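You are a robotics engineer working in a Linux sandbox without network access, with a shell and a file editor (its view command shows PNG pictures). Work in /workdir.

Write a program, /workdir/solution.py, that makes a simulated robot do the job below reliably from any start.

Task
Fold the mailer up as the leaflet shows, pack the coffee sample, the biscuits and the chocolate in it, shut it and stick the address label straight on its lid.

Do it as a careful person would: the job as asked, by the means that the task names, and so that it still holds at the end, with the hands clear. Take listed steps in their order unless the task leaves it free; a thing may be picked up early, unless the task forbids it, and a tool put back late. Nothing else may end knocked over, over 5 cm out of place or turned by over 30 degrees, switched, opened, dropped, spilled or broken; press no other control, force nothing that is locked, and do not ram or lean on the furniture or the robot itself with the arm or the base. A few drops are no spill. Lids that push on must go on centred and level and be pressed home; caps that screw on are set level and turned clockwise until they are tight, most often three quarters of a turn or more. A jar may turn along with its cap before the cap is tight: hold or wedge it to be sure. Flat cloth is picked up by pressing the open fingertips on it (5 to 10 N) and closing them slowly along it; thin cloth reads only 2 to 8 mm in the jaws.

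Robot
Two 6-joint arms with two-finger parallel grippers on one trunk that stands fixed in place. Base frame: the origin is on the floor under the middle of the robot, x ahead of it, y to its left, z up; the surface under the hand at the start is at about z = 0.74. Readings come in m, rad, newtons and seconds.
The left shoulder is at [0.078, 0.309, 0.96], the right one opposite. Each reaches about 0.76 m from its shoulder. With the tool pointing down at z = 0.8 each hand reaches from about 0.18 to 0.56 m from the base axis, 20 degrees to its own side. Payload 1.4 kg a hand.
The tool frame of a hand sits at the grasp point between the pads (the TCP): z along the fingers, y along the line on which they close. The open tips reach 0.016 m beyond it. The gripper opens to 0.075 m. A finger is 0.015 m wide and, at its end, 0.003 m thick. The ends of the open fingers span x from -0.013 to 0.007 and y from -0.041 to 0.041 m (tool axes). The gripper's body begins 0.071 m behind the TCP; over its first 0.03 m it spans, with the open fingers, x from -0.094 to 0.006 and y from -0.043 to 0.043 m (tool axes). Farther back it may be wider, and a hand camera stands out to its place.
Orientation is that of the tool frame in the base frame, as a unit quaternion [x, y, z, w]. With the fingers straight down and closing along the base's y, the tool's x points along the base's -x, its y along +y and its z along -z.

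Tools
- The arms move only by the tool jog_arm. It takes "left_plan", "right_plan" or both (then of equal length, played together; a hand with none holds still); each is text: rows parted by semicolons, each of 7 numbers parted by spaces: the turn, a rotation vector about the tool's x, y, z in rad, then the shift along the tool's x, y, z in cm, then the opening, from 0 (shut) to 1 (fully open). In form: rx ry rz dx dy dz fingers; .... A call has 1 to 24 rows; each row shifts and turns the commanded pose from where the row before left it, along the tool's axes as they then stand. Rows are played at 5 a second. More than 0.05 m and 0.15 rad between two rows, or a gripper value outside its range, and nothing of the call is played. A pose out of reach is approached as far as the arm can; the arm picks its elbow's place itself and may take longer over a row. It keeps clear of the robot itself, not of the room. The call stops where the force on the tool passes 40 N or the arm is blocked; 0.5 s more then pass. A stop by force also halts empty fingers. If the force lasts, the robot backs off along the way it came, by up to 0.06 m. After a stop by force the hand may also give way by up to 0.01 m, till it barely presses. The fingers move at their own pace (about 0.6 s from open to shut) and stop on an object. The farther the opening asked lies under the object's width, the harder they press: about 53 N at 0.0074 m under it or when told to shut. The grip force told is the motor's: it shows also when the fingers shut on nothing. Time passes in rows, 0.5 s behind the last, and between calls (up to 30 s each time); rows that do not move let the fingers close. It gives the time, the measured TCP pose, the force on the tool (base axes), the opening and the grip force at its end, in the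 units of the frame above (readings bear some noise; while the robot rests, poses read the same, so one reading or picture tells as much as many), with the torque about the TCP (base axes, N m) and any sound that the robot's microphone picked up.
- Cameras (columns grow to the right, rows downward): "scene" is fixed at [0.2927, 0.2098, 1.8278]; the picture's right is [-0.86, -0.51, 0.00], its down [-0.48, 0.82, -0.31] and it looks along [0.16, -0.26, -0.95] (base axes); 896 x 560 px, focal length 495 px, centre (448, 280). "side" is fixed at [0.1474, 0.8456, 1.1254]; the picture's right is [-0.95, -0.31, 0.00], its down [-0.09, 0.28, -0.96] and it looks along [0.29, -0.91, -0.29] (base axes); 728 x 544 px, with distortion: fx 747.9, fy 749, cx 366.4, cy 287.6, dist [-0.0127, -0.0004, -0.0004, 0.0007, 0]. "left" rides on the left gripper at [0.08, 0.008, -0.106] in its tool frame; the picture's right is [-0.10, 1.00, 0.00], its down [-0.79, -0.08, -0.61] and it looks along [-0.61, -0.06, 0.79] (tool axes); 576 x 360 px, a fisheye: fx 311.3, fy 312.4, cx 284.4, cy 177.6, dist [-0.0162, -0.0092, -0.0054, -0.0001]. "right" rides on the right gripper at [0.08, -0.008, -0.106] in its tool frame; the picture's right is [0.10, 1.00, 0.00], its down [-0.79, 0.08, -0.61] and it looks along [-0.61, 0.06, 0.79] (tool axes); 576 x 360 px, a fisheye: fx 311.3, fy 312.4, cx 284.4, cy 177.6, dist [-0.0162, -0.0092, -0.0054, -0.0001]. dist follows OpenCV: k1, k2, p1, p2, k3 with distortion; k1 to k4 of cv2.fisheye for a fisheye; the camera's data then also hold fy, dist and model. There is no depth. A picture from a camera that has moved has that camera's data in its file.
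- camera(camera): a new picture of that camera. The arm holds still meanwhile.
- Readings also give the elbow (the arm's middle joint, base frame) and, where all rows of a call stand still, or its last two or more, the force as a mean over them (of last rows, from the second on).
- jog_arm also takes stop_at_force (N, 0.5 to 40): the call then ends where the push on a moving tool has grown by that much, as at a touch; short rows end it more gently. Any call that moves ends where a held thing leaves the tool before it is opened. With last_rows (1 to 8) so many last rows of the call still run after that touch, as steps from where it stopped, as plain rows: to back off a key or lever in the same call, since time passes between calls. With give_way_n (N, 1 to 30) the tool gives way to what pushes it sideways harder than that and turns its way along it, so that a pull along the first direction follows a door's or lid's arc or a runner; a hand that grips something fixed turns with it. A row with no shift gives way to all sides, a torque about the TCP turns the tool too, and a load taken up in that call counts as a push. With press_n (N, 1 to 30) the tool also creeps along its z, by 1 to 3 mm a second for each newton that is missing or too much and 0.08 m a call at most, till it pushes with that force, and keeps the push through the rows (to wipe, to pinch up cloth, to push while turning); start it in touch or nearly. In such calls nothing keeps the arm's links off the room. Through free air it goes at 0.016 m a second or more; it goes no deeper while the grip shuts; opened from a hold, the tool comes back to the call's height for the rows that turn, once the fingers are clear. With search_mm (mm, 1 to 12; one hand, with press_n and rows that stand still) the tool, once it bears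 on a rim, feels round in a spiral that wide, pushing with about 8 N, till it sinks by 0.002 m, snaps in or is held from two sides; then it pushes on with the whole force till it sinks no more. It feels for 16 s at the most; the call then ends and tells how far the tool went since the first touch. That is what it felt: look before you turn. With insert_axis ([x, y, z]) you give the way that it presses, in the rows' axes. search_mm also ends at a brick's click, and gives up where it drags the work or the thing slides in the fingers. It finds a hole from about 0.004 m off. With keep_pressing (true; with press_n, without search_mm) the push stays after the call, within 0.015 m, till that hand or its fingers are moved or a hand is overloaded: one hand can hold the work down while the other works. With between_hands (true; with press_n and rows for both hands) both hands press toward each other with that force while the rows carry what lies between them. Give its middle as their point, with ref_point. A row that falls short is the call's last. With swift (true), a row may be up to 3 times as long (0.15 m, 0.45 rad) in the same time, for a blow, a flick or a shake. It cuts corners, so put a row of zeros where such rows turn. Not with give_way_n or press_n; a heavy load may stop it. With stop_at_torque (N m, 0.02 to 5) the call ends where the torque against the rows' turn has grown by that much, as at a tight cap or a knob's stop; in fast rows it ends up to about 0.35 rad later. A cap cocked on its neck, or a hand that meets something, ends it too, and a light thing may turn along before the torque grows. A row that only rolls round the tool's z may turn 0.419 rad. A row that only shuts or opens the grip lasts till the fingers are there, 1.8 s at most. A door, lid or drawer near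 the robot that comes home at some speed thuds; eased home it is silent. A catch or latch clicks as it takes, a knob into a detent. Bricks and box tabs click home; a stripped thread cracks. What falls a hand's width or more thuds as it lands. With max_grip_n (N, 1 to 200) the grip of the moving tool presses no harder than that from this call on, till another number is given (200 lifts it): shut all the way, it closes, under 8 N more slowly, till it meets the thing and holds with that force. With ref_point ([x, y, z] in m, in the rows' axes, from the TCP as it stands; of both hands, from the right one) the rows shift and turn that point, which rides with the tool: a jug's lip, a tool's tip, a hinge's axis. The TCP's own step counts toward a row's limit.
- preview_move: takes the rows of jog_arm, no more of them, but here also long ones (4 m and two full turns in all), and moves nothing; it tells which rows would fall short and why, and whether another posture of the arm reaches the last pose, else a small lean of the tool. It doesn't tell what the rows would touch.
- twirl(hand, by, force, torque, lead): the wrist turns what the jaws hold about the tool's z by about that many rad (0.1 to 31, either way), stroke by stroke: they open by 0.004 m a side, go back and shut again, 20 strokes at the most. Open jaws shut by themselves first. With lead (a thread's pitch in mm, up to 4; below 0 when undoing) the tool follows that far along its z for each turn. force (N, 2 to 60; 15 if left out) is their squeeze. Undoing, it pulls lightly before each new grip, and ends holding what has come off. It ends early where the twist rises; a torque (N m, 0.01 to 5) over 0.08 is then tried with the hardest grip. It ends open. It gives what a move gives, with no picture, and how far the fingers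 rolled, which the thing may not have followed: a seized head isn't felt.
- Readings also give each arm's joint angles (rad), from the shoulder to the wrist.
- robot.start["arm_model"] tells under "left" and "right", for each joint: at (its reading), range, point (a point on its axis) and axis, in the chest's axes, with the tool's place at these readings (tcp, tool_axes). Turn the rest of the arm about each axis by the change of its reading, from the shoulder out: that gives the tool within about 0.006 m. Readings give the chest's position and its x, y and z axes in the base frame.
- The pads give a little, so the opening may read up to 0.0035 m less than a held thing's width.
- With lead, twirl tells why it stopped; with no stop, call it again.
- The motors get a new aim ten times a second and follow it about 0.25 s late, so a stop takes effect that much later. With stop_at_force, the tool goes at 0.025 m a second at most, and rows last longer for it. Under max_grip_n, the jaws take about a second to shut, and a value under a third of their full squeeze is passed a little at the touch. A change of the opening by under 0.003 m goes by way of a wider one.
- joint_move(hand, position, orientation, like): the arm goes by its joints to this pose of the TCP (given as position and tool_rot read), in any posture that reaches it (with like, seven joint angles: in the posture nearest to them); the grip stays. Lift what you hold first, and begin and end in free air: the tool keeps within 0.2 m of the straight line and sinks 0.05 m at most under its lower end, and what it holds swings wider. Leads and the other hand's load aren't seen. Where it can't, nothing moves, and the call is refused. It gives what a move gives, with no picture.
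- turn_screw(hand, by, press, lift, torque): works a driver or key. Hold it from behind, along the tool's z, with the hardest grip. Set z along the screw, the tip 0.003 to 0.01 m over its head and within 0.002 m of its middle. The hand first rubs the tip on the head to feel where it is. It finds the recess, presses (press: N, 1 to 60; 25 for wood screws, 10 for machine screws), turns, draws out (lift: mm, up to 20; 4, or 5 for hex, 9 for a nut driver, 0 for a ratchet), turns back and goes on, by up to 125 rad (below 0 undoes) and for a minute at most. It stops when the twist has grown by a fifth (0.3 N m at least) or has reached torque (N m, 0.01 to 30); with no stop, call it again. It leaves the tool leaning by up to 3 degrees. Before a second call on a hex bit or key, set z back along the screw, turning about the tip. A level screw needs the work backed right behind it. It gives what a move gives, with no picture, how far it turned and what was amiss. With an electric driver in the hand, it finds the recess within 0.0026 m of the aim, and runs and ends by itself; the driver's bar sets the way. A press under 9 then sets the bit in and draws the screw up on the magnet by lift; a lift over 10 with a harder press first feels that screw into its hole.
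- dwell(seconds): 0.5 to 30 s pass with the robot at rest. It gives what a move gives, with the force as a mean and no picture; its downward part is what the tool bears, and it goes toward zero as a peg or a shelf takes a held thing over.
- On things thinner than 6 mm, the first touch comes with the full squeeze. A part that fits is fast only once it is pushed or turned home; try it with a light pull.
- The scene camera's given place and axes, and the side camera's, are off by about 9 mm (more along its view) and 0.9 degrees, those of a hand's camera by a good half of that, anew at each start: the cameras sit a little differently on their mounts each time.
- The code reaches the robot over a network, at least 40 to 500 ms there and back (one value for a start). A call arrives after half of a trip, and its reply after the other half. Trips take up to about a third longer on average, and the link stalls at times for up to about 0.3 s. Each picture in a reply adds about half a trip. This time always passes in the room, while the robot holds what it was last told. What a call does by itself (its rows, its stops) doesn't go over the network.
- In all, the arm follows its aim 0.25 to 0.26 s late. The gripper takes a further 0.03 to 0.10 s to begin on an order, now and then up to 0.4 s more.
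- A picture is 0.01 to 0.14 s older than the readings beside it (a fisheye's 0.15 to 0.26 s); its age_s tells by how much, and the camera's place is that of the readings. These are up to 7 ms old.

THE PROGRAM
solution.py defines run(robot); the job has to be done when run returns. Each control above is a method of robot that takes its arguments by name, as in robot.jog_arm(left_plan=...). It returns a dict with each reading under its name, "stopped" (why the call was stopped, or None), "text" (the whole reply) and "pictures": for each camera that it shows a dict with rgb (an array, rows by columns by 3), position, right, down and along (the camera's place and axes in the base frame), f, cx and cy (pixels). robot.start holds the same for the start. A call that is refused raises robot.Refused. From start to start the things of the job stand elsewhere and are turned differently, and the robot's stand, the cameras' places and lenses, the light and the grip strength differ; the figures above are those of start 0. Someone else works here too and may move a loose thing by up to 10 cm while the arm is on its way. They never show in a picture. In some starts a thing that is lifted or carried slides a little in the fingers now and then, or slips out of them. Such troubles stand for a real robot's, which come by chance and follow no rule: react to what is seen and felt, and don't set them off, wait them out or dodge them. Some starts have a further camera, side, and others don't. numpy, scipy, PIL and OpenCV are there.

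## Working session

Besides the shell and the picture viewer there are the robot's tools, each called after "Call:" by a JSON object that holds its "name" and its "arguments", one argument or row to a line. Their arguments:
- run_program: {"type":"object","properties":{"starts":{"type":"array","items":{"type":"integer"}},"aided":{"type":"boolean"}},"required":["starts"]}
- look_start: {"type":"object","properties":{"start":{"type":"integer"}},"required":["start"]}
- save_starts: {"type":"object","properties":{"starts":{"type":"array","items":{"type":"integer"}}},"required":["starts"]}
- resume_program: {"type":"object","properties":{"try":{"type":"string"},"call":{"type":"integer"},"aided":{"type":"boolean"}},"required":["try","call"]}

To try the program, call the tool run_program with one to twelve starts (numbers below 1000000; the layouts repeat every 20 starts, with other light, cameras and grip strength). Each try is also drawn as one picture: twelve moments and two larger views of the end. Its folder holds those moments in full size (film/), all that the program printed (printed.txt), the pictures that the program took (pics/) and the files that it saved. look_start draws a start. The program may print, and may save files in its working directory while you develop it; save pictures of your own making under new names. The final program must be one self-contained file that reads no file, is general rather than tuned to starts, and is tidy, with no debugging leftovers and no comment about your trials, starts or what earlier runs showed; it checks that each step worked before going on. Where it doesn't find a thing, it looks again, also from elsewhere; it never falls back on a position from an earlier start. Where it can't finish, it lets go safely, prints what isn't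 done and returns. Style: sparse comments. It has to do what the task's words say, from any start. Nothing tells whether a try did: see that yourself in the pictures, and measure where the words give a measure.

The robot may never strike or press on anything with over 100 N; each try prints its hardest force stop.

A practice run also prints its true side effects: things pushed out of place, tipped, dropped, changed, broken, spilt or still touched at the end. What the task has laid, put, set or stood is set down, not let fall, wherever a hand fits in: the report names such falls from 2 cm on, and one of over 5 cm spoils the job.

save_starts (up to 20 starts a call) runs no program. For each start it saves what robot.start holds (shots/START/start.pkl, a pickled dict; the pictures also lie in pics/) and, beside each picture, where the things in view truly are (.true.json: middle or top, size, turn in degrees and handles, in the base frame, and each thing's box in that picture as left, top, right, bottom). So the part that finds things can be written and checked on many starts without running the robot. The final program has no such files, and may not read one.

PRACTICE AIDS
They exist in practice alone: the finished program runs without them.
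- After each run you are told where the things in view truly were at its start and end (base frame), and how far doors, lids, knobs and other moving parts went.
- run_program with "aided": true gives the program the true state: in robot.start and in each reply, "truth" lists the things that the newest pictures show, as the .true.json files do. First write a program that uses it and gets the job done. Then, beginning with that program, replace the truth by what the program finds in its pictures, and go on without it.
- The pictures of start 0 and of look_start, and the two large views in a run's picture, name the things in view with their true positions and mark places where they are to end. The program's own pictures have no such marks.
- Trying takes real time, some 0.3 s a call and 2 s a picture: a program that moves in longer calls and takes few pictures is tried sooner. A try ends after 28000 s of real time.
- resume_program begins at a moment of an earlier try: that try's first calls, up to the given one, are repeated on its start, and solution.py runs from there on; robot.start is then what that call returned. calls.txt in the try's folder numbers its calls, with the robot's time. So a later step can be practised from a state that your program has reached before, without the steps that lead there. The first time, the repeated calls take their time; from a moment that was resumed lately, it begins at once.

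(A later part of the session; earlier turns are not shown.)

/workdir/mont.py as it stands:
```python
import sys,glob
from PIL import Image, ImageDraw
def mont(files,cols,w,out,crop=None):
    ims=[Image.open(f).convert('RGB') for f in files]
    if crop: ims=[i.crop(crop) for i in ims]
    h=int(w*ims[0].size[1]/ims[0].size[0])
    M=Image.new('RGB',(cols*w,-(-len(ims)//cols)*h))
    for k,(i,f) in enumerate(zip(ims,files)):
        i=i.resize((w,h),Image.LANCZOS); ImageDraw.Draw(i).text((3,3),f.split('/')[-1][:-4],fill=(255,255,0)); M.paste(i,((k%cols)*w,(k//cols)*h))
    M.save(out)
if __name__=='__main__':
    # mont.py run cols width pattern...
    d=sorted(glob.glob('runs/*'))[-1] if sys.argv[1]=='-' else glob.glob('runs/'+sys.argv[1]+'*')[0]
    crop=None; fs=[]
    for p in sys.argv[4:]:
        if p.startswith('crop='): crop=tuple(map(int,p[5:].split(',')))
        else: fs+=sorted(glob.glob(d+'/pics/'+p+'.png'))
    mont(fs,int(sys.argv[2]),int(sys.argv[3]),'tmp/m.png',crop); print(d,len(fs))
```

```bash
cd /workdir; cat src/fold.py | sed -n '/def take_side/,$p'; sed -n '/^class Job/,$p' src/label.py | sed -n '/def stages\|def run\|def do/,$p' | tail -75
```

```text
    def take_side(self, hand, side, place=None, **to):
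        """Grips a side's finished wall, or else its back ear; then slides the mailer to a place, or turns the ear to new angles."""
        arm, name, point = self.rig.arms[hand], f"{side} back ear", (90, SIDES[side] * 119, 0)
        end = {**self.angles, **to}
        sweep = end["back"] - end["floor"] - self.angles["back"] + self.angles["floor"]

        def touches(lean):
            turn, at = tool(0, lean), self.on(name, point)
            above = at - 0.04 * turn[:, 2]
            if self.rolled(side):
                at = vec(0.0012 * lean - 0.032, SIDES[side] * 0.0897, 0.042)
                above = at + 0.048 * UP
            path = [self.touch(p, turn, width=0.04) for p in (above, at)]
            if not to:
                return path + [self.touch(at, turn, frame=blend(self.frame, place, s), without=(name, *side_parts(side))) for s in (0.33, 0.67, 1)]
            for share in np.linspace(0, 1, 7)[1:]:
                angles = {k: self.angles[k] + share * (to[k] - self.angles[k]) for k in to}
                path.append(self.touch(self.on(name, point, angles), tool(0, lean + share * sweep), push=-7 * UP, angles=angles, without=(name,)))
            return path

        leans = np.clip(10, 3 - sweep, 52 - sweep) + vec(0, 4, -5, 8) if to else (52, 46, 40, 25) if self.rolled(side) else (10, 20, 0, 30, 40)
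        if not self.rig.other(arm).holding:
            self.park(self.rig.other(arm))
        steps = self.approach(arm, lambda: map(touches, leans))
        self.pinch(arm, steps, *((0.006, 0.013) if self.rolled(side) else (0.001, 0.005)))
        self.take_over(arm)
        self.rig.move({arm: steps[1:]}, speed=0.06, spin=20, settle=not to)
        self.frame = self.frame if to else place
        self.angles.update(to)

    def lean_back(self, arm, to):
        """Lets the back wall, which a hand holds by an ear, lean back to an angle."""
        hinge, turns = self.frame @ pose((0.059, 0, 0)), np.linspace(0, self.angles["back"] - to, 5)
        grasp, self.angles["back"] = inv(hinge) @ arm.goal, to
        self.rig.move({arm: [Step(hinge @ pose(0 * UP, rot((0, 1, 0), a)) @ grasp, -4 * UP) for a in turns[1:]]}, speed=0.06, spin=25)

    def let_go(self, *arms):
        """A back wall that sprang open by itself would throw the mailer over, so it is eased back first."""
        for arm in arms:
            if arm.leaving is not None and self.angles["back"] > 75 and not any(map(self.rolled, HANDS)):
                with contextlib.suppress(Failed):
                    self.lean_back(arm, 45.0)
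        super().let_go(*arms)

    def take_over(self, arm, force=7):
        if self.rig.other(arm).holding:
            self.rig.move({arm: Step(arm.goal, -force * UP)})
            self.park(self.rig.other(arm))

    def handles(self, *rest):
        sides = [side for side in HANDS if self.rolled(side)] or [side for side in HANDS if self.angles[f"{side} back ear"] > 75]
        return [(hand, side, *rest) for hand, side in sorted(itertools.product(HANDS, sides), key=lambda h: h[0] != h[1])]

    def bring(self, place):
        def slide():
            self.let_go(*self.rig.arms.values())
            self.perform(Folding.take_side, self.handles(place))
            self.let_go(*self.rig.arms.values())

        parts = ["floor", "back"] if self.may_tip() else ["back"] if self.locked else []
        self.until(lambda: distance(self.frame, place) < 0.012, slide, "the mailer could not be moved", parts)

    def fold_back_ear(self, hand, side):
        arm, name, s = self.rig.arms[hand], f"{side} back ear", SIDES[side]
        hinge, out, spots = vec(0.09, s * 0.09, 0), vec(0, s, 0), [(0.092, -s * v, 0.05) for v in (0.04, 0.02, 0.06)]
        self.turn_up([name], lambda: self.lift_edge(arm, name, hinge, out, 0.054, spots, 3.0),
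                     lambda: self.fold_over(arm, name, hinge, out, 0.036 - 0.005 * (self.retry % 3), 0.054, spots, force=2.6))

    def turn_up(self, parts, lift, lay_over):
        name = parts[0]

        def act():
            if self.angles[name] < 12:
                lift()
                self.observe(*parts)
            if self.angles[name] >= 12:
                self.level()
                lay_over()

        self.until(lambda: self.angles[name] > 80, act, f"the {name} flap does not stand", parts, tries=5)

    def level(self):
        """Sets the mailer on its floor again if the lid's weight has tipped it back."""
        if self.angles["floor"] > 8:
            self.perform(lambda job, hand, side: job.take_side(hand, side, floor=0), self.handles())
            self.let_go(*self.rig.arms.values())
            self.observe("floor", "back")

    def fold_back(self, place):
        self.bring(place)
        for side in HANDS:
            self.fold_back_ear(side, side)
        self.clear()
        ways = list(itertools.product((0, 0.03, 0.05), HANDS))
        self.until(lambda: self.angles["back"] > 36, lambda: self.perform(Folding.swing_back_wall, ways), "the back wall does not stand", ["back", "lid"])

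    def swing_back_wall(self, onward, hand):
        """Turns the back wall up by its ears, hand over hand; half way, the mailer can slide on to where the lid lay."""
        arm, other = self.rig.arms[hand], self.rig.arms[opposite(hand)]
        if self.angles["back"] < 33 or onward:
            self.take_side(other.name, other.name, back=50, floor=0)
            if onward:
                shift, held = pose((onward, 0, 0)), other.goal
                if self.room()(shift @ self.frame) < 0.008:
                    raise Failed("the mailer has no room")
                self.rig.move({other: [Step(held, -4 * UP), Step(shift @ held, -4 * UP), Step(shift @ held, -7 * UP)]}, speed=0.05)
                self.frame, self.lack = shift @ self.frame, max(self.lack, 0.003)
            self.observe("back", hands=[hand])
        self.take_side(hand, hand, back=97, floor=0)
        self.rig.wait(1)
        self.let_go(arm)

    def fold_front(self, place, hand):
        self.bring(place)
        arm, s, ears = self.rig.arms[hand], SIDES[hand], [f"{side} front ear" for side in (hand, opposite(hand))]
        spots = [(0.034, -s * v, 0.028) for v in (0.04, 0.05, 0.03)]

        def lay_over():
            self.fold_over(arm, "front", vec(-0.059, s * 0.05, 0), vec(-1, 0, 0), 0.053, 0.07, spots, 3.0, 18, 3.0, 35, (s * 90, -s * 15))
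            self.angles.update(dict.fromkeys(ears, -42.0))

        self.turn_up(["front", "floor", "back", *ears], lambda: self.raise_front(arm), lay_over)
        for name, side in zip(ears, (hand, opposite(hand))):
            self.until(lambda: self.angles[name] > 72, lambda: self.sweep_ear(side), f"the {name} is not folded in", [name, "front"])
        self.clear()
        self.observe("floor", "back")

    def edge_touch(self, arm, name, point, angles, aside, back=0.0, **options):
        """A pinch on the front wall or the tuck flap from its free edge, with the hand leant toward its own side."""
        turn = fold({**self.angles, **angles})[NAMES.index(name), :3, :3] @ rot((0, point[0], 0), 90) @ tool(-arm.side * 90, aside)
        return self.touch(self.on(name, point, angles) - back * turn[:, 2], turn, angles=angles, **options)

    def raise_front(self, arm):
        """The other hand tips the mailer back, so that this one can pinch the front wall and bend it up against the table."""
        other = self.rig.other(arm)
        if not other.holding or self.angles["floor"] < 20:
            self.let_go(other)
            self.take_side(other.name, other.name, floor=self.angles["back"] - 3)
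            self.observe("floor")

        def touches(aside, slope):
            def at(floor, front, back=0, **options):
                return self.edge_touch(arm, "front", (-111, arm.side * 45, 0), dict(floor=floor, front=front), aside, back, **options)

            floor = self.angles["floor"]
            path = [replace(at(floor, slope - floor, back, width=0.045), blocks=self.blocks()) for back in (0.04, 0)]
            stages = [(share * floor, 60 + share * (slope - floor - 60), 3 - 3 * share) for share in (0.75, 0.5, 0.25, 0)]
            stages += [(0, 72, 5), (0, 84, 5), (0, 56, 2)]
            return path + [at(a, b, push=-force * UP, without=("front",)) for a, b, force in stages] + [at(0, 56, 0.04, width=0.035, without=("front",))]

        steps = self.approach(arm, lambda: (touches(aside, slope) for slope in (46, 52) for aside in (15, 30, 0)))
        self.pinch(arm, steps)
        self.take_over(arm, 0)
        self.rig.move({arm: steps[1:-1]}, speed=0.07, spin=20)
        self.angles.update(floor=0.0, front=42.0)
        self.let_go(arm)

    def webs(self, arm, out):
        """The two headings of the webs for closing along a direction, the easier first."""
        return sorted(heading(out) + vec(90, -90), key=lambda web: abs(wrap(web - self.outward(arm))))

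    def lift_edge(self, arm, name, hinge, out, radius, spots, lift, to=55):
        """Raises a flat panel by pressing a corner of one pad against its free edge and following its arc."""
        axis, edge, force, width = np.cross(out, UP), hinge + radius * out, 4 + lift, 0.045

        def touches(web, tilt):
            turn = tool(web, 8, heading(-out)) @ rot((0, 1, 0), tilt)
            turn = rz(4 * np.sign(tilt * turn[:, 0] @ axis)) @ turn
            how = dict(turn=turn, tip=pad(turn, width, out) - vec(0.0055 * np.sign(tilt), 0, 0), width=width)
            path = [self.touch(edge + 0.007 * out + z * UP, speed=0.04, **how) for z in (0.025, 0.005)]
            how.update(without=(name,))
            for off, down, inward, speed in ((6, 5, 0, 0.006), (6, 2, 0, 0.01), (-3, 2, 3, 0.006), (-3, 9, 3, 0.01),
                                             (-1, 5, force + 1, 0.003), (0, 0, force, 0.001)):
                path.append(self.touch(edge + off / 1000 * out, push=-down * UP - inward * out, speed=speed, **how))
            for a in np.linspace(0, to, 6)[1:]:
                R = rot(axis, a)
                push = R @ (min(a / 20, 1) * lift * UP - force * out)
                path.append(self.touch(hinge + radius * R @ out, push=push, speed=0.015, angles={name: a}, **how))
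            return path + [self.touch(hinge + radius * R @ out + 0.02 * out, angles={name: 0.5 * to}, **how)]

        steps = self.work(arm, lambda: (touches(web, tilt) for tilt in (-4, -14, 6, -24, 16, -34) for web in self.webs(arm, out)), spots)
        self.rig.move({arm: steps}, speed=0.08)
        self.angles[name] = 0.5 * to - 4

    def fold_over(self, arm, name, hinge, out, radius, edge, spots, force, press=6, seconds=0.5, lean=40, late=(0, 0)):
        """Gets under a raised panel, lays it right over and presses the crease; late is a roll and a lean aside on the way."""
        axis, start = np.cross(out, UP), self.angles[name]

        def touches(web):
            def turn(a):
                roll, aside = np.interp(a, (30, 110), (0, 1)) * vec(*late)
                return rot(-out, aside) @ tool(web + roll, np.interp(a, (35, 135), (lean, 12)), heading(-out))

            def along(a, push=0, shown=None):
                R = rot(axis, a)
                at = hinge + R @ (radius * out - 0.004 * UP)
                return self.touch(at, turn(a), push=R @ UP * push, angles={name: shown or a}, give=(15, 20, 30), without=(name,))

            near, low = np.cos(np.radians(start)), max(0, edge * np.sin(np.radians(start)) - 0.022)
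            way = (edge * near + 0.014, low + 0.03), (edge * near + 0.011, low + 0.006), (radius * near + 0.008, 0.6 * low + 0.005)
            path = [self.touch(hinge + r * out + z * UP, turn(0), give=(15, 20, 30), without=(name,) * (k == 2)) for k, (r, z) in enumerate(way)]
            path += [along(max(a, start), force) for a in (20, 45, 65, 85, 110)]
            path += [replace(along(a), push=self.frame[:3, :3] @ (-force * out - down * UP)) for a, down in ((130, 1), (150, 3), (165, 6), (172, press))]
            return path + [along(a, 0, max(a, 95)) for a in (150, 120, 90, 70)]

        steps = self.work(arm, lambda: map(touches, self.webs(arm, out)), spots)
        self.rig.move({arm: steps[:-4]}, speed=0.07, spin=30)
        st(arm, self.frame, "over")
        self.rig.wait(seconds)
        self.rig.move({arm: steps[-4:]}, speed=0.1, spin=30)
        self.angles[name] = 95.0

    def sweep_ear(self, side, to=153):
        """Swings a front ear of the standing wall inward with the closed fingers."""
        arm, name, s = self.rig.arms[side], f"{side} front ear", SIDES[side]

        def along(a, off=6, height=14, force=0.0, shown=None):
            angles = {"front": min(self.angles["front"], 92), name: a}
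            at, face = (self.on(name, (-59 - height, s * 132, z - off), angles) for z in (0, 1))
            turn = tool(s * np.interp(a, (0, 170), (45, 0)), np.interp(a, (0, 90, 170), (32, 18, 0)), -s * min(a, 90) * 0.7)
            return self.touch(at, turn, give=(15, 20, 50), push=force * unit(face - at), angles={**angles, name: shown or a})

        def touches():
            now = self.angles[name]
            path = [along(now, off=18, height=height) for height in (85, 14)]
            path += [along(a, force=2) for a in np.linspace(now + 10, to, 9)]
            return [path + [along(a, shown=max(a, 88)) for a in (140, 110, 80)] + [along(80, off=12, height=85, shown=88)]]

        steps = self.work(arm, touches, [(u, -s * v, 0.06) for u in (0.01, 0.025) for v in (0.035, 0.045)], 18)
        self.angles[name] = 88.0
        self.rig.move({arm: steps[:-4]}, speed=0.07, spin=30)
        self.rig.wait(0.5)
        self.rig.move({arm: steps[-4:]}, speed=0.1, spin=30)

    def fold_side(self, place, side):
        """One hand holds the mailer by its far side while the other rolls this side's walls in over the ears."""
        far = opposite(side)
        other = self.rig.arms[far]

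        def act():
            if other.holding and distance(self.frame, place) > 0.025:
                self.clear()
                self.observe(*["floor", "back"] * self.may_tip())
            if not other.holding and self.rolled(far):
                self.take_side(far, far, place)
            elif not other.holding:
                self.level()
                self.bring(place)
                self.level()
                self.take_side(far, far, back=89)
            self.rig.move({other: Step(other.goal, -7 * UP)})
            self.observe("back", side)
            # A lid that stands quite upright has its wing in the way of the rising wall.
            if not self.locked and self.angles["back"] > (upright := 84 if self.retry else 87) + 1:
                self.lean_back(other, upright)
                self.rig.move({other: Step(other.goal, -7 * UP)})
            if not self.locked and self.retry % 3 != 1:
                self.right_front(self.rig.arms[side])
            if self.roll_of(side)[0] < 35:
                self.raise_side(side)
                self.observe("back", side)
            if self.roll_of(side)[0] >= 35:
                self.roll_side(side)

        def done():
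            if not self.rolled(side):
                self.locked.discard(side)
            return side in self.locked

        self.until(done, act, f"the {side} wall is not locked", [side], 6, other)
        self.angles.update(zip((*side_parts(side), f"{side} front ear", f"{side} back ear"), (*ROLLED, 90, 90)))
        self.clear()
        self.observe("back", "front", "lid")

    def wall_touches(self, arm, name, stages, aside, lean, v=0, frame=None):
        """Closed fingers outside the front or back wall, at (height, distance, wall angle, force) in turn."""
        s = 1 if name == "back" else -1
        turn = rot((0, s, 0), lean) @ tool(-arm.side * 90, aside)
        return [self.touch(self.on(name, (s * (113 + up), v, -off), {name: angle}), turn, give=(0, 10, 15), push=(-s * force, 0, 0),
                           without=(name, "lid", "tuck") * (off < 9), frame=frame) for up, off, angle, force in stages]

    def right_front(self, arm):
        """Pushes the front wall quite upright, since the ears of a leaning wall stand too high for the sides to roll over."""
        now = min(self.angles["front"], 86)
        stages = (27, 25, now, 0), (2, 12, now, 0), (2, 4, 88, 1), (2, 3, 93, 3), (2, 14, now, 0)
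        steps = self.plan(arm, (self.wall_touches(arm, "front", stages, aside, lean, arm.side * 35) for lean in (20, 12, 30, 5) for aside in (30, 40, 20, 48)))
        self.go(arm, steps[0])
        self.rig.move({arm: steps[1:]}, speed=0.04)
        self.angles["front"] = 90.0

    def ease_front(self, arm):
        """Nudges the front wall outward, since a side cannot roll past one that leans in."""
        stages = (30, -18, 90, 0), (6, -18, 90, 0), (6, -5, 81, 0), (30, -12, 86, 0)
        steps = self.plan(arm, (self.wall_touches(arm, "front", stages, aside, lean, arm.side * 35) for lean in (5, 12, 20) for aside in (30, 40, 20, 48)))
        self.go(arm, steps[0])
        self.rig.move({arm: steps[1:]}, speed=0.04)
        self.angles["front"] = 86.0

    def roll_of(self, side):
        outer, top, inner = (self.angles[name] for name in side_parts(side))
        return outer, top + inner

    def side_touch(self, side, outer, roll, radius, off, aside, width, finger, force=0.0, give=(10, 12, 0), shift=(0, 0), free=False, lean=20, u=-5, part=2):
        """A pad's end (finger 1: the inner one) at a place on a side's inner wall, or on its outer one (part 0)."""
        s, parts = SIDES[side], side_parts(side)
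        angles = dict(zip(parts, (outer, min(0.8 * roll, 90), roll - min(0.8 * roll, 90))))
        p, face = (self.on(parts[part], 1000 * PANELS[parts[part]][1] + (u, s * radius, z - off), angles) for z in (0, 1))
        swing, inward = rot((1, 0, 0), -s * aside), vec(0, -s, 0)
        turn = swing @ tool(0, lean)
        at = p - (shift[0] * swing @ UP + shift[1] * inward) / 1000
        return self.touch(at, turn, pad(turn, width, finger * inward), width, give, force * unit(face - p), angles=angles, without=() if free else parts)

    def raise_side(self, side, tilt=12):
        """The other hand tilts the mailer so that a finger gets under this side's edge and can bend it up and over."""
        arm, s, flat = self.rig.arms[side], SIDES[side], self.frame
        other, (start, bent) = self.rig.other(arm), self.roll_of(side)
        pivot, grasp = vec(0, -s * 0.0932, -HALF), inv(flat) @ other.goal
        path, holds = [], []
        for outer, roll, shift, share in ((0, 0, (-12, 18), 1), (0, 0, (28, 16), 1), (0, 0, (28, 0), 1),
                                          (13, 10, (28, -2), 0.5), (31, 10, (28, -2), 0), (max(35, 50 - start), 10, (28, -2), 0)):
            self.frame = flat @ pose(pivot, rot((1, 0, 0), s * share * tilt)) @ pose(-pivot)
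            path.append(self.side_touch(side, start + outer, bent + roll, 68, 0, 22 + share * tilt, 0.055, -1, roll / 10, shift=shift, free=shift[1] > 0))
            holds.append((self.frame, Step(self.frame @ grasp, other.push)))
        self.frame = flat
        for outer, roll, aside, force in ((68, 15, 15, 1.5), (80, 15, 10, 1.5), (91, 25, 10, 1.5), (91, 55, 18, 1.5), (91, 88, 22, 1.5),
                                          (88, 60, 18, 0), (70, 48, 14, 0), (50, 40, 12, 0)):
            path.append(self.side_touch(side, outer, max(roll, bent), 40, 2, aside, 0.045, -1, force))
        path.append(self.side_touch(side, 48, 40, 95, 8, 12, 0.045, -1))
        steps = self.plan(arm, [path], [holds[0][1], holds[-1][1]])
        self.rig.move({other: holds[0][1]}, speed=0.05, spin=12, settle=True)
        try:
            self.frame = holds[0][0]
            self.go(arm, steps[0])
        finally:
            self.frame = flat
        self.rig.move({arm: steps[1:3]}, speed=0.05)
        self.rig.move({arm: steps[3:5], other: [hold for _, hold in holds[3:5]]}, speed=0.05, spin=12)
        self.rig.move({arm: steps[5:-4]}, speed=0.06)
        self.rig.move({arm: steps[-4:]}, speed=0.08)
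        self.angles.update(zip(side_parts(side), (50, 44, 2)))

    def roll_side(self, side):
        """One finger rolls the inner wall over while the other backs the outer wall; the palm then seats the tabs."""
        rig, arm, (start, bent) = self.rig, self.rig.arms[side], self.roll_of(side)

        def touches(lean):
            how = dict(lean=lean, u=1.2 * lean - 29)
            if bent > 160:
                path = [self.side_touch(side, start, bent, radius, 14, 0, 0.04, 1, **how) for radius in (-15, 40)]
            elif bent > 85:
                path = [self.side_touch(side, outer, bent, radius, off, 40, OPEN, -1, part=0, free=off > 5, **how)
                        for outer, radius, off in ((start, 90, 14), (start, 55, 14), (start, 55, 3), (start / 2 + 46, 55, 2), (92, 55, 2))]
            else:
                path = [self.side_touch(side, start, bent, radius, 25, 15, 0.07, 1, free=True, **how) for radius in (85, 42)]
                for outer, roll, off in ((start + 5, bent, 4.5), (75, bent + 5, 4.5), (91, 60, 3.5), (91, 80, 2), (91, 100, 2)):
                    path.append(self.side_touch(side, max(outer, start), max(roll, bent), 45, off, 15, 0.07, 1, 1.5, (6, 6, 0), **how))
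            for roll, radius, width, aside in ((115, 47, 0.06, 10), (135, 50, 0.05, 5), (152, 50, 0.038, 0), (168, 48, 0.025, 0), (180, 46, 0.014, 0)):
                if roll > min(bent, 175) - 15:
                    how["lean"] = np.interp(roll, (100, 168), (lean, 40))
                    path.append(self.side_touch(side, 90, roll, radius, 2, aside, width, 1, 2, (0, 0, 0), **how))
            return path + [replace(path[-1], at=path[-1].at - 0.013 * UP, push=-16 * UP, blocks=[TABLE_BLOCK])]

        *steps, seated = self.approach(arm, lambda: map(touches, (36, 30)))
        rig.heard, above = "", steps[-1].pose
        rig.move({arm: steps}, speed=0.05, spin=30)
        st(arm, self.frame, "rolled")
        if abs((arm.tip - apply(above, TIP)) @ self.frame[:3, 1]) > 0.025:
            rig.move({arm: [Step(pose(z * UP) @ arm.pose) for z in (0.01, 0.13)]}, speed=0.08)
            self.angles.update(zip(side_parts(side), (50, 44, 10)))
            return self.ease_front(arm)
        for squeeze, force in ((5, 12), (3, 16), (9, 20), (18, 18), (4, 20), (10, 21)):
            rig.set_width(arm, 0, squeeze)
            rig.move({arm: [Step(seated.pose, -force / 2 * UP), Step(seated.pose, -force * UP)]}, speed=0.015)
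            st(arm, self.frame, "seat " + str(rig.heard.count("click")))
            rig.move({arm: seated.pose})
            if rig.robot is None or rig.heard.count("click") >= 2:
                break
            rig.set_width(arm, 0.015)
            rig.move({arm: above}, speed=0.04, settle=force >= 20)
            if rig.heard.count("click") >= 2:
                break
        locked = rig.robot is None or "click" in rig.heard
        rig.set_width(arm, 0.03 if locked else 0.07)
        rig.move({arm: pose(0.06 * UP) @ above}, speed=0.1)
        self.angles.update(zip(side_parts(side), ROLLED if locked else (51, 45, 62)))
        if locked:
            self.locked.add(side)
            self.angles.update(front=86, back=85)
        self.park(arm)
def run(robot):
    rig = Rig(robot)
    try:
        job = Job(rig, calibrate(rig))
    except Failed as e:
        print(f"Nothing is done: {e}.")
        return
    try:
        job.survey([rig.look(eye) for eye in (None, *rig.arms.values())])
        job.fold_up()
        job.fill()
        job.shut_and_label()
    except Exception as e:
        print(f"Stopped: {e}.")
        try:
            job.clear()
        except Failed:
            print("The hands could not be taken clear.")
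    if job.left_to_do():
        print(f"Not done: {', '.join(job.left_to_do())}.")
```

```bash
cd /workdir; sed -n '52,$p' src/devh.py; cat src/x5.py b.sh; ls runs/087_start78/pics | grep png | sort -n | awk -F_ '$1>1205 && $1<1275' | tr '\n' ' '; echo; ls runs/087_start135/pics | grep png | sort -n | awk -F_ '$1>455 && $1<620' | tr '\n' ' '; sed -n 1258,1266p runs/087_start62/calls.txt; sed -n '/^def find_way/,$p' src/space.py
```

```text
def keep(job, name):
    if FAKE or job.rig.robot is None: return
    Link.until = 2700
    twin = copy.deepcopy(job, {id(job.rig.robot): None, id(job.views): []}); twin.planned = None
    pickle.dump((Link.n, twin), open(f"ck_{name}.pkl", "wb"), protocol=4); note("CHECKPOINT", name, "t=%.0f real=%.0f pics=%d" % (Link.last["time_s"], time.time() - _t0, Link.pics), {k[:4]: int(v) for k, v in Link.real.items()}, "cpu", int(time.process_time()))
def resume(robot, run, name):
    Link.n, job = pickle.load(open(f"/workdir/runs/{run}/ck_{name}.pkl", "rb")); job.rig.robot = robot; Link.until = robot.start["time_s"] + 330
    for k, v in dict(locked=set(), pinched=None, labelled=False, retry=0, shut=False, board=None, board_shift=np.zeros(3)).items(): job.__dict__.setdefault(k, v)
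    for a in job.rig.arms.values() if not FAKE else ():
        old = a.read; a.take(robot.start)
        if gap(old, a.read)[0] > 0.004:
            note("REPLAY OFFSET", a.name, (a.read[:3, 3] - old[:3, 3]) * 1e3)
            a.sent, a.aim = a.read @ inv(old) @ a.sent, a.read @ inv(old) @ a.aim
    return job
USE_TRUTH, SAVE = False, True
_track = Bench.track
def dev_track(self, guess, parts, habit):
    if FAKE: return self.frame @ pose(np.r_[np.random.normal(0, 0.0006, 2), 0], rz(np.random.normal(0, 0.3))), {k: np.float64(a + (k in parts) * np.random.normal(0, 1)) for k, a in guess.items()}, 100, 100
    A = {PART[n[7:]]: t["now"] for n, t in Link.truth.items() if "now" in t}
    F = true_frame(); F = None if F is None else self.off @ F
    if SAVE:
        V = [dict({k: x for k, x in v.__dict__.items() if k not in ("rgb", "red", "yellow", "light", "brown")}, png=cv2.imencode(".png", v.rgb)[1]) for v in self.views]
        pickle.dump((V, self.frame, guess, parts, F, A, Link.truth, self.off), open("obs_%04d.pkl" % Link.n, "wb"))
    t0 = time.time(); frame, angles, agree, seen = _track(self, guess, parts, habit)
    names = [n for p in parts for n in shapes(p, guess)[0]]
    err = "" if F is None else "err %s %.1f" % ((frame[:2, 3] - F[:2, 3]) * 1e3, wrap(heading(frame[:3, 0]) - heading(F[:3, 0])))
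    off = [k for k in A if k not in names and abs(A[k] - angles[k]) > 5]
    note(" see", show([frame]), err, f"{agree}/{seen}", *[f"{short(k)}={angles[k]:.0f}" + (f"/{A[k]:.0f}" if k in A else "") for k in names + off if not habit or k in A and abs(A[k] - angles[k]) > 5], "WIDE" * bool(habit), *(["tilt", Link.truth["mailer"]["tilt"]] if F is not None and Link.truth["mailer"]["tilt"] else []))
    if USE_TRUTH and F is not None:
        if distance(frame, F) > 0.004: frame = F
        return frame, {**angles, **A}, 100, 100
    return frame, angles, agree, seen
Bench.track = dev_track
_prepare = View.prepare
def dev_prepare(self, balls, covers=()): self.balls, self.covers = balls, covers; _prepare(self, balls, covers)
View.prepare = dev_prepare
def staged(cls, name):
    f = getattr(cls, name)
    def g(self, *a):
        r = f(self, *a)
        if self.rig.robot and sys._getframe(1).f_code.co_name in ("perform", "finish", "main", "fill"): keep(self, name + "".join("_" + x for x in a if isinstance(x, str)))
        return r
    g.__name__ = name; setattr(cls, name, g)
for _c, _n in ((Folding, "fold_back_ear"), (Folding, "fold_back"), (Folding, "fold_front"), (Folding, "fold_side"), (Packing, "pack"), (Closing, "bend_tuck"), (Closing, "close"), (Job, "stick_label")): staged(_c, _n)
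def begin(robot):
    rig = Rig(robot); job = Job(rig, calibrate(rig)); rig.look()
    F = true_frame(); job.off = np.eye(4) if F is None else job.frame @ inv(F)
    keep(job, "cal"); return job
def run(robot):
    import types
    mod = types.ModuleType("sol"); sys.modules["sol"] = mod
    for k, v in list(globals().items()):
        if isinstance(v, type) and v.__module__ == __name__: v.__module__ = "sol"; setattr(mod, k, v)
    try: main(Link(robot))
    except Exception: note("CRASH", repr(sys.exc_info()[1]), [f"{f.name}:{f.lineno}" for f in traceback.extract_tb(sys.exc_info()[2]) if f.name not in ("g", "perform")][2:]); print("CRASH")
    note("END real=%.0f pics=%d" % (time.time() - _t0, Link.pics))
def main(robot):
    job = begin(robot); job.survey([job.rig.look()])
    Bench.observe = lambda *a, **k: 0.0
    job.shut = True; job.packs = {}
    job.angles.update(shut_at(89.5), front=91)
    for side in HANDS: job.angles.update(zip(side_parts(side), ROLLED)); job.angles.update({f"{side} {p}": 90 for p in ("wing", "front ear", "back ear")})
    def way(job):
        hands = sorted(HANDS, key=lambda hand: -SIDES[hand] * job.label[1, 3])
        ways = itertools.product(hands, (38, 46), (0, -12, 12, -24, 24, -35, 35), (90, -90))
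        return job.choose(lambda job, *way: (job.peel_label(*way), job.lay_label()), ways)
    def at(job, yaw):
        job.frame = on_table(0.375, -0.035, yaw); job.peel_label(*way(job)); job.lay_label()
    job.frame = on_table(0.375, -0.035, *job.choose(at, zip((0, 16, 32, -16))))
    job.peel_label(*way(job))
    arm, held, slope = job.pinched
    job.go(arm, job.plan(arm, job.laying(held, slope))[0], ahead=None)
    job.line_up(arm, held, slope)
    job.label = job.lid_top(); probe(job, "label over lid", eyes=(None,))
#!/bin/bash
# build a development solution.py from the modules and an experiment
cd /workdir; cat $(cat src/MODULES) src/devh.py src/$1.py > solution.py; python3 -m py_compile solution.py
1226_left.png 1247_scene.png 1248_right.png 1260_scene.png 1261_left.png 1262_scene.png 1263_left.png 1264_right.png 
465_scene.png 466_left.png 467_right.png 468_scene.png 478_scene.png 479_right.png 486_scene.png 487_left.png 488_right.png 524_scene.png 525_left.png 526_right.png 614_scene.png 615_left.png 616_right.png 618_scene.png 619_left.png 1258 1381.9 s preview_move
1259 1383.5 s jog_arm
1260 1385.2 s dwell
1261 1385.5 s camera
1262 1385.8 s preview_move
1263 1388.8 s jog_arm
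1264 1389.1 s camera
1265 1392.0 s dwell
1266 1392.3 s preview_move
def find_way(clearance, goal, width, blocks):
    """True poses along a free way of the arm to a goal, or None."""
    arm, rng = clearance.arm, np.random.default_rng(0)
    ends = np.array([arm.aim, arm.as_read(goal)])
    qs = arm.chain.ik(ends)[0]
    errors = np.array([arm.error(q) for q in qs])

    def lacking(q):
        reads = arm.chain.fk(q)
        far = cdist(q, qs)
        share = far[:, 0] / (far.sum(1) + 1e-9)
        error = errors[0] + share[:, None, None] * (errors[1] - errors[0])
        return np.max([clearance.lack(reads, error, w, blocks)[0] for w in {width, arm.grip * OPEN}], 0), far

    allowed = np.maximum(lacking(qs)[0], 0) + 0.001

    def free(q):
        lack, far = lacking(q)
        return (lack <= (allowed[:, None] * np.clip(2 - far / 0.15, 0, 1)).max(-1)).all(0)

    def advance(a, b):
        """The farthest point that is reached on the line from a to b."""
        line = np.linspace(a, b, 2 + int(np.abs((b - a) * REACH).sum() / 0.012))
        for k in range(0, len(line), 16):
            ok = free(line[k:k + 16])
            if not ok.all():
                return line[max(0, k + ok.argmin() - 2)]
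        return b

    trees, route = ([[qs[0]]], [[qs[1]]]), list(qs) if np.allclose(advance(*qs), qs[1]) else None
    for k in range(0 if route else 500):
        size, T = rng.random() * min(0.5 + k / 40, 1.3), blend(*ends, rng.choice([k % 2, k % 2, 0.25, 0.5, 0.75]))
        T = pose(T[:3, 3] + size * rng.normal((-0.02, arm.side * 0.03, 0.1), 0.07), Rot.from_rotvec(size * rng.normal(0, 0.2, 3)).as_matrix() @ T[:3, :3])
        q, halves = np.clip(arm.chain.ik(T)[0], arm.chain.lo + 0.1, arm.chain.hi - 0.1), [None, None]
        for side in (k % 2, 1 - k % 2):
            branch = min(trees[side], key=lambda b: np.linalg.norm((b[-1] - q) * REACH) + 0.01 * len(b))
            q = advance(branch[-1], q)
            halves[side] = branch + [q]
            if not np.allclose(q, branch[-1]):
                trees[side].append(halves[side])
        if np.allclose(halves[0][-1], halves[1][-1]):
            nodes, route = halves[0] + halves[1][-2::-1], [qs[0]]
            while len(nodes) > 1:
                far = next(j for j in range(len(nodes) - 1, 0, -1) if j == 1 or np.allclose(advance(nodes[0], nodes[j]), nodes[j]))
                nodes = nodes[far:]
                route.append(nodes[0])
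            break
    if route is None:
        return None
    legs = [np.linspace(a, b, 2 + int(max(np.abs(b - a).max() / 0.14, np.linalg.norm((b - a) * REACH) / 0.04)))[1:] for a, b in zip(route, route[1:])]
    return [arm.true(T) for T in arm.chain.fk(np.concatenate(legs))[:-1]] + [goal]
```

```bash
cd /workdir; python3 mont.py 087_start78 3 600 1226_left 1247_scene 1248_right 1260_scene 1261_left 1264_right; cp tmp/m.png tmp/m62.png;  python3 mont.py 087_start135 3 600 487_left 525_left 526_right 615_left 616_right 614_scene; sed -n 1246,1262p runs/087_start78/calls.txt; grep -c . runs/087_start62/calls.txt; grep "END" runs/087_start62/dbg.txt; ls runs/087_start62/pics | grep png | sort -n | awk -F_ '$1>1232 && $1<1280' | tr '\n' ' '; grep -n "dwell" runs/087_start62/calls.txt | sed -n 15,24p
```

```text
runs/087_start78 6
runs/087_start135 6
1246 1087.9 s preview_move
1247 1088.7 s jog_arm
1248 1089.4 s jog_arm
1249 1090.2 s jog_arm
1250 1091.1 s jog_arm
1251 1091.4 s preview_move
1252 1095.3 s jog_arm
1253 1095.4 s camera
1254 1095.5 s camera
1255 1095.6 s camera
1256 1096.2 s camera
1257 1096.3 s camera
1258 1096.4 s camera
1259 1102.0 s camera
1260 1102.2 s camera
1261 1102.2 s camera
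1262 1105.0 s camera
1622
[1622] END real=3043 pics=289
1233_left.png 1263_scene.png 1264_left.png 1265_right.png 1274_scene.png 1275_left.png 1393:1393 1542.0 s dwell
1398:1398 1548.9 s dwell
1455:1455 1610.9 s dwell
1459:1459 1615.4 s dwell
1464:1464 1622.1 s dwell
1531:1531 1698.3 s dwell
1535:1535 1702.2 s dwell
1540:1540 1709.0 s dwell
1594:1594 1769.7 s dwell
1598:1598 1774.1 s dwell
```

View /workdir/tmp/m62.png

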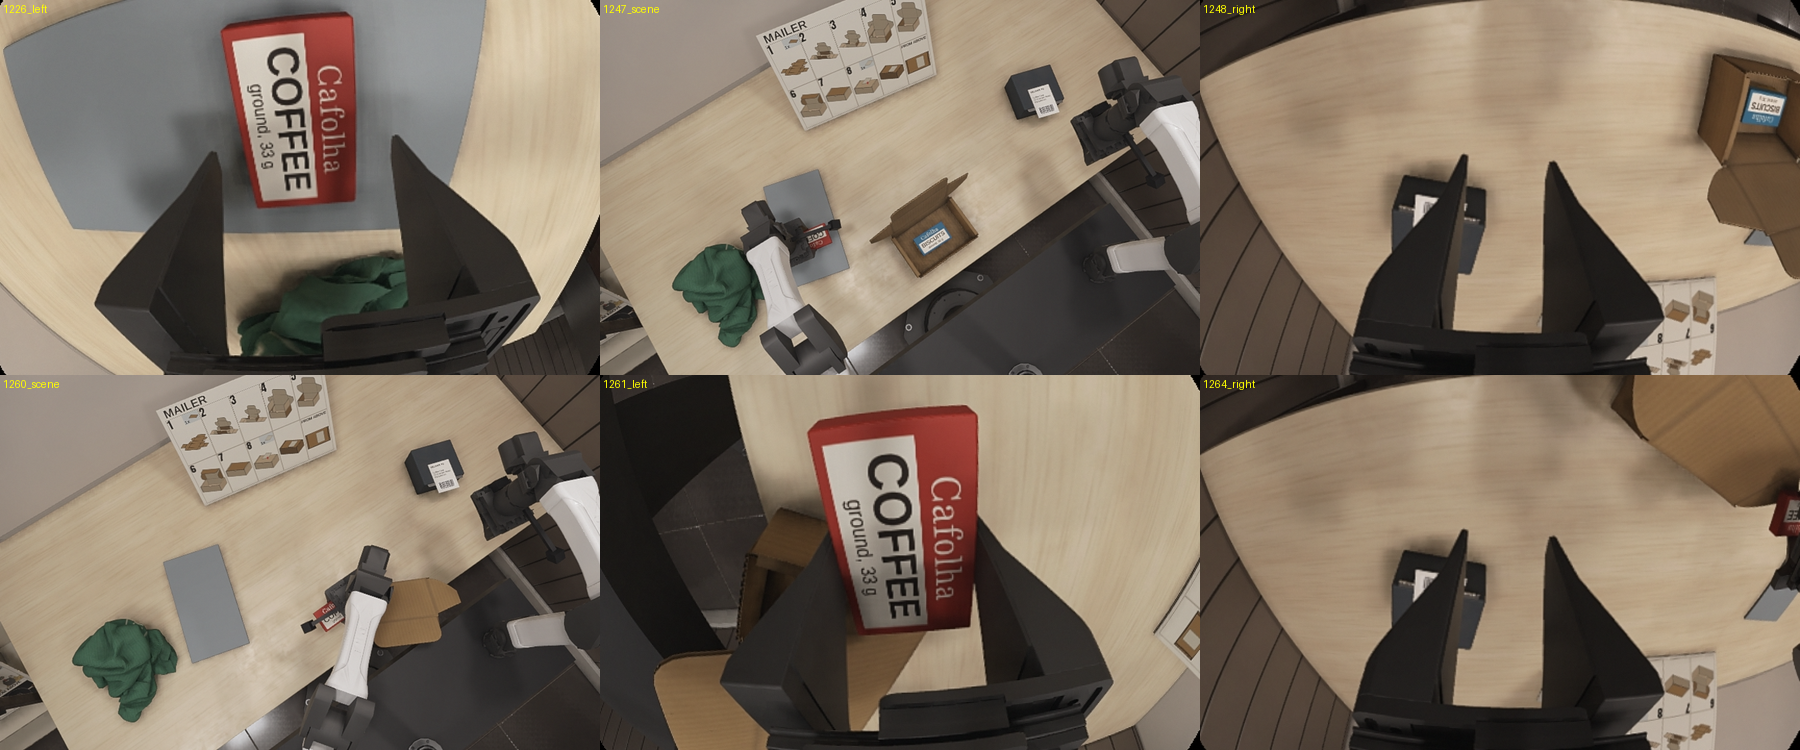

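View /workdir/tmp/m.png

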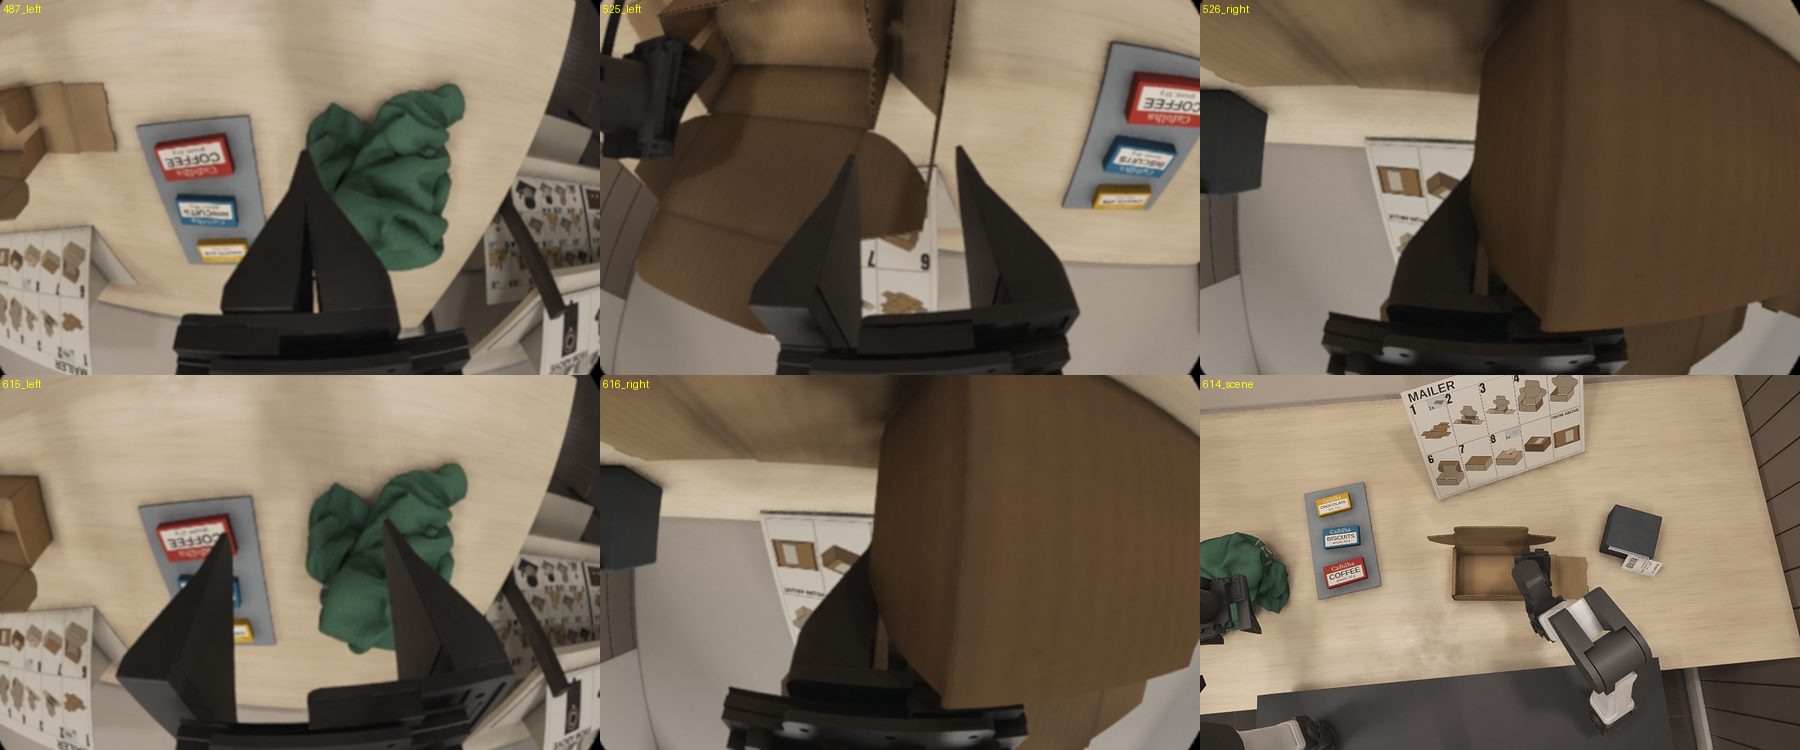

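```bash
cd /workdir; sed -n 1212,1226p runs/087_start78/calls.txt | tr '\n' ';'; echo; ls runs/087_start135/pics | grep png | sort -n | awk -F_ '$1>618 && $1<1010' | tr '\n' ' '; ls runs/087_start135/pics | grep scene.png | sort -n | head -40 | tr '\n' ' '; grep -c "click" runs/087_start135/dbg.txt; grep "click" runs/087_start135/dbg.txt; cat runs/087_start135/printed.txt | tail -5; python3 mont.py 087_start135 3 600 619_left 70?_left 81?_left 85?_left 96?_left 97?_right; grep -h "seat\|click" runs/087_*/dbg.txt | grep -v start135 | awk '{print $2,$3}' | tr '\n' ' ' | sed 's/seat /s/g; s/TEXT heard:/C/g' | cut -c1-900
```

```text
1212 1050.5 s camera;1213 1050.6 s camera;1214 1051.5 s preview_move;1215 1056.9 s jog_arm;1216 1056.9 s preview_move;1217 1061.5 s jog_arm;1218 1061.5 s preview_move;1219 1062.3 s jog_arm;1220 1062.3 s preview_move;1221 1063.1 s jog_arm;1222 1064.0 s jog_arm;1223 1064.0 s preview_move;1224 1064.8 s jog_arm;1225 1064.8 s camera;1226 1065.0 s camera;
619_left.png 620_right.png 697_scene.png 698_left.png 699_right.png 701_scene.png 702_left.png 703_right.png 798_scene.png 799_left.png 800_right.png 808_scene.png 809_left.png 810_right.png 819_scene.png 820_left.png 841_scene.png 842_left.png 843_right.png 846_scene.png 847_left.png 848_right.png 849_scene.png 850_left.png 851_right.png 852_scene.png 853_left.png 854_right.png 855_scene.png 856_left.png 857_right.png 863_scene.png 864_left.png 881_scene.png 882_left.png 883_right.png 918_scene.png 919_left.png 920_right.png 953_scene.png 954_left.png 955_right.png 963_scene.png 964_left.png 965_right.png 966_scene.png 976_scene.png 977_right.png 1000_scene.png 1001_left.png 1002_right.png 000_scene.png 003_scene.png 051_scene.png 052_scene.png 055_scene.png 075_scene.png 088_scene.png 106_scene.png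 117_scene.png 120_scene.png 138_scene.png 157_scene.png 181_scene.png 193_scene.png 211_scene.png 227_scene.png 237_scene.png 275_scene.png 278_scene.png 289_scene.png 309_scene.png 321_scene.png 330_scene.png 333_scene.png 360_scene.png 379_scene.png 391_scene.png 408_scene.png 436_scene.png 439_scene.png 452_scene.png 465_scene.png 468_scene.png 478_scene.png 486_scene.png 524_scene.png 614_scene.png 618_scene.png 697_scene.png 701_scene.png 1
[905] TEXT heard: click, click
CRASH
runs/087_start135 7
s0 C s2 s0 s0 C s2 s0 s0 s0 s0 s0 s0 s0 s0 s0 s0 s0 s0 s0 s0 s0 s0 s0 s0 s0 s0 C s0 s0 s0 s0 s0 s0 s0 s0 s0 s0 s0 s0 s0 s0 s0 s0 s0 s0 s0 s0 s0 s0 s0 s0 s0 s0 s0 s0 s0 s0 s0 s0 s0 s0 s0 s0 s0 s0 s0 s0 s0 s0 s0 s0 s0 s0 s0 s0 s0 s0 s0 s0 s0 s0 s0 s0 s0 s0 s0 s0 s0 s0 s0 s0 s0 s0 s0 s0 s0 s0 s0 s0 s0 s0 s0 s0 s0 s0 s0 s0 s0 s0 s0 s0 s0 s0 s0 s0 s0 s0 s0 s0 s0 s0 s0 s0 s0 s0 s0 s0 s0 s0 s0 s0 s0 s0 s0 s0 s0 s0 C s0 C s0 C s2 s0 s0 s0 s0 s0 s0 C s2 C s2 s0 C s0 C s2 C s2 s0 s0 C s2 C s2 s0 C s2 s0 s0 C s2 s0 C s2 s0 s0 C s0 s0 C s2 s0 C s2 s0 C s2 s0 C s2 s0 C s2 s0 C s2 
```

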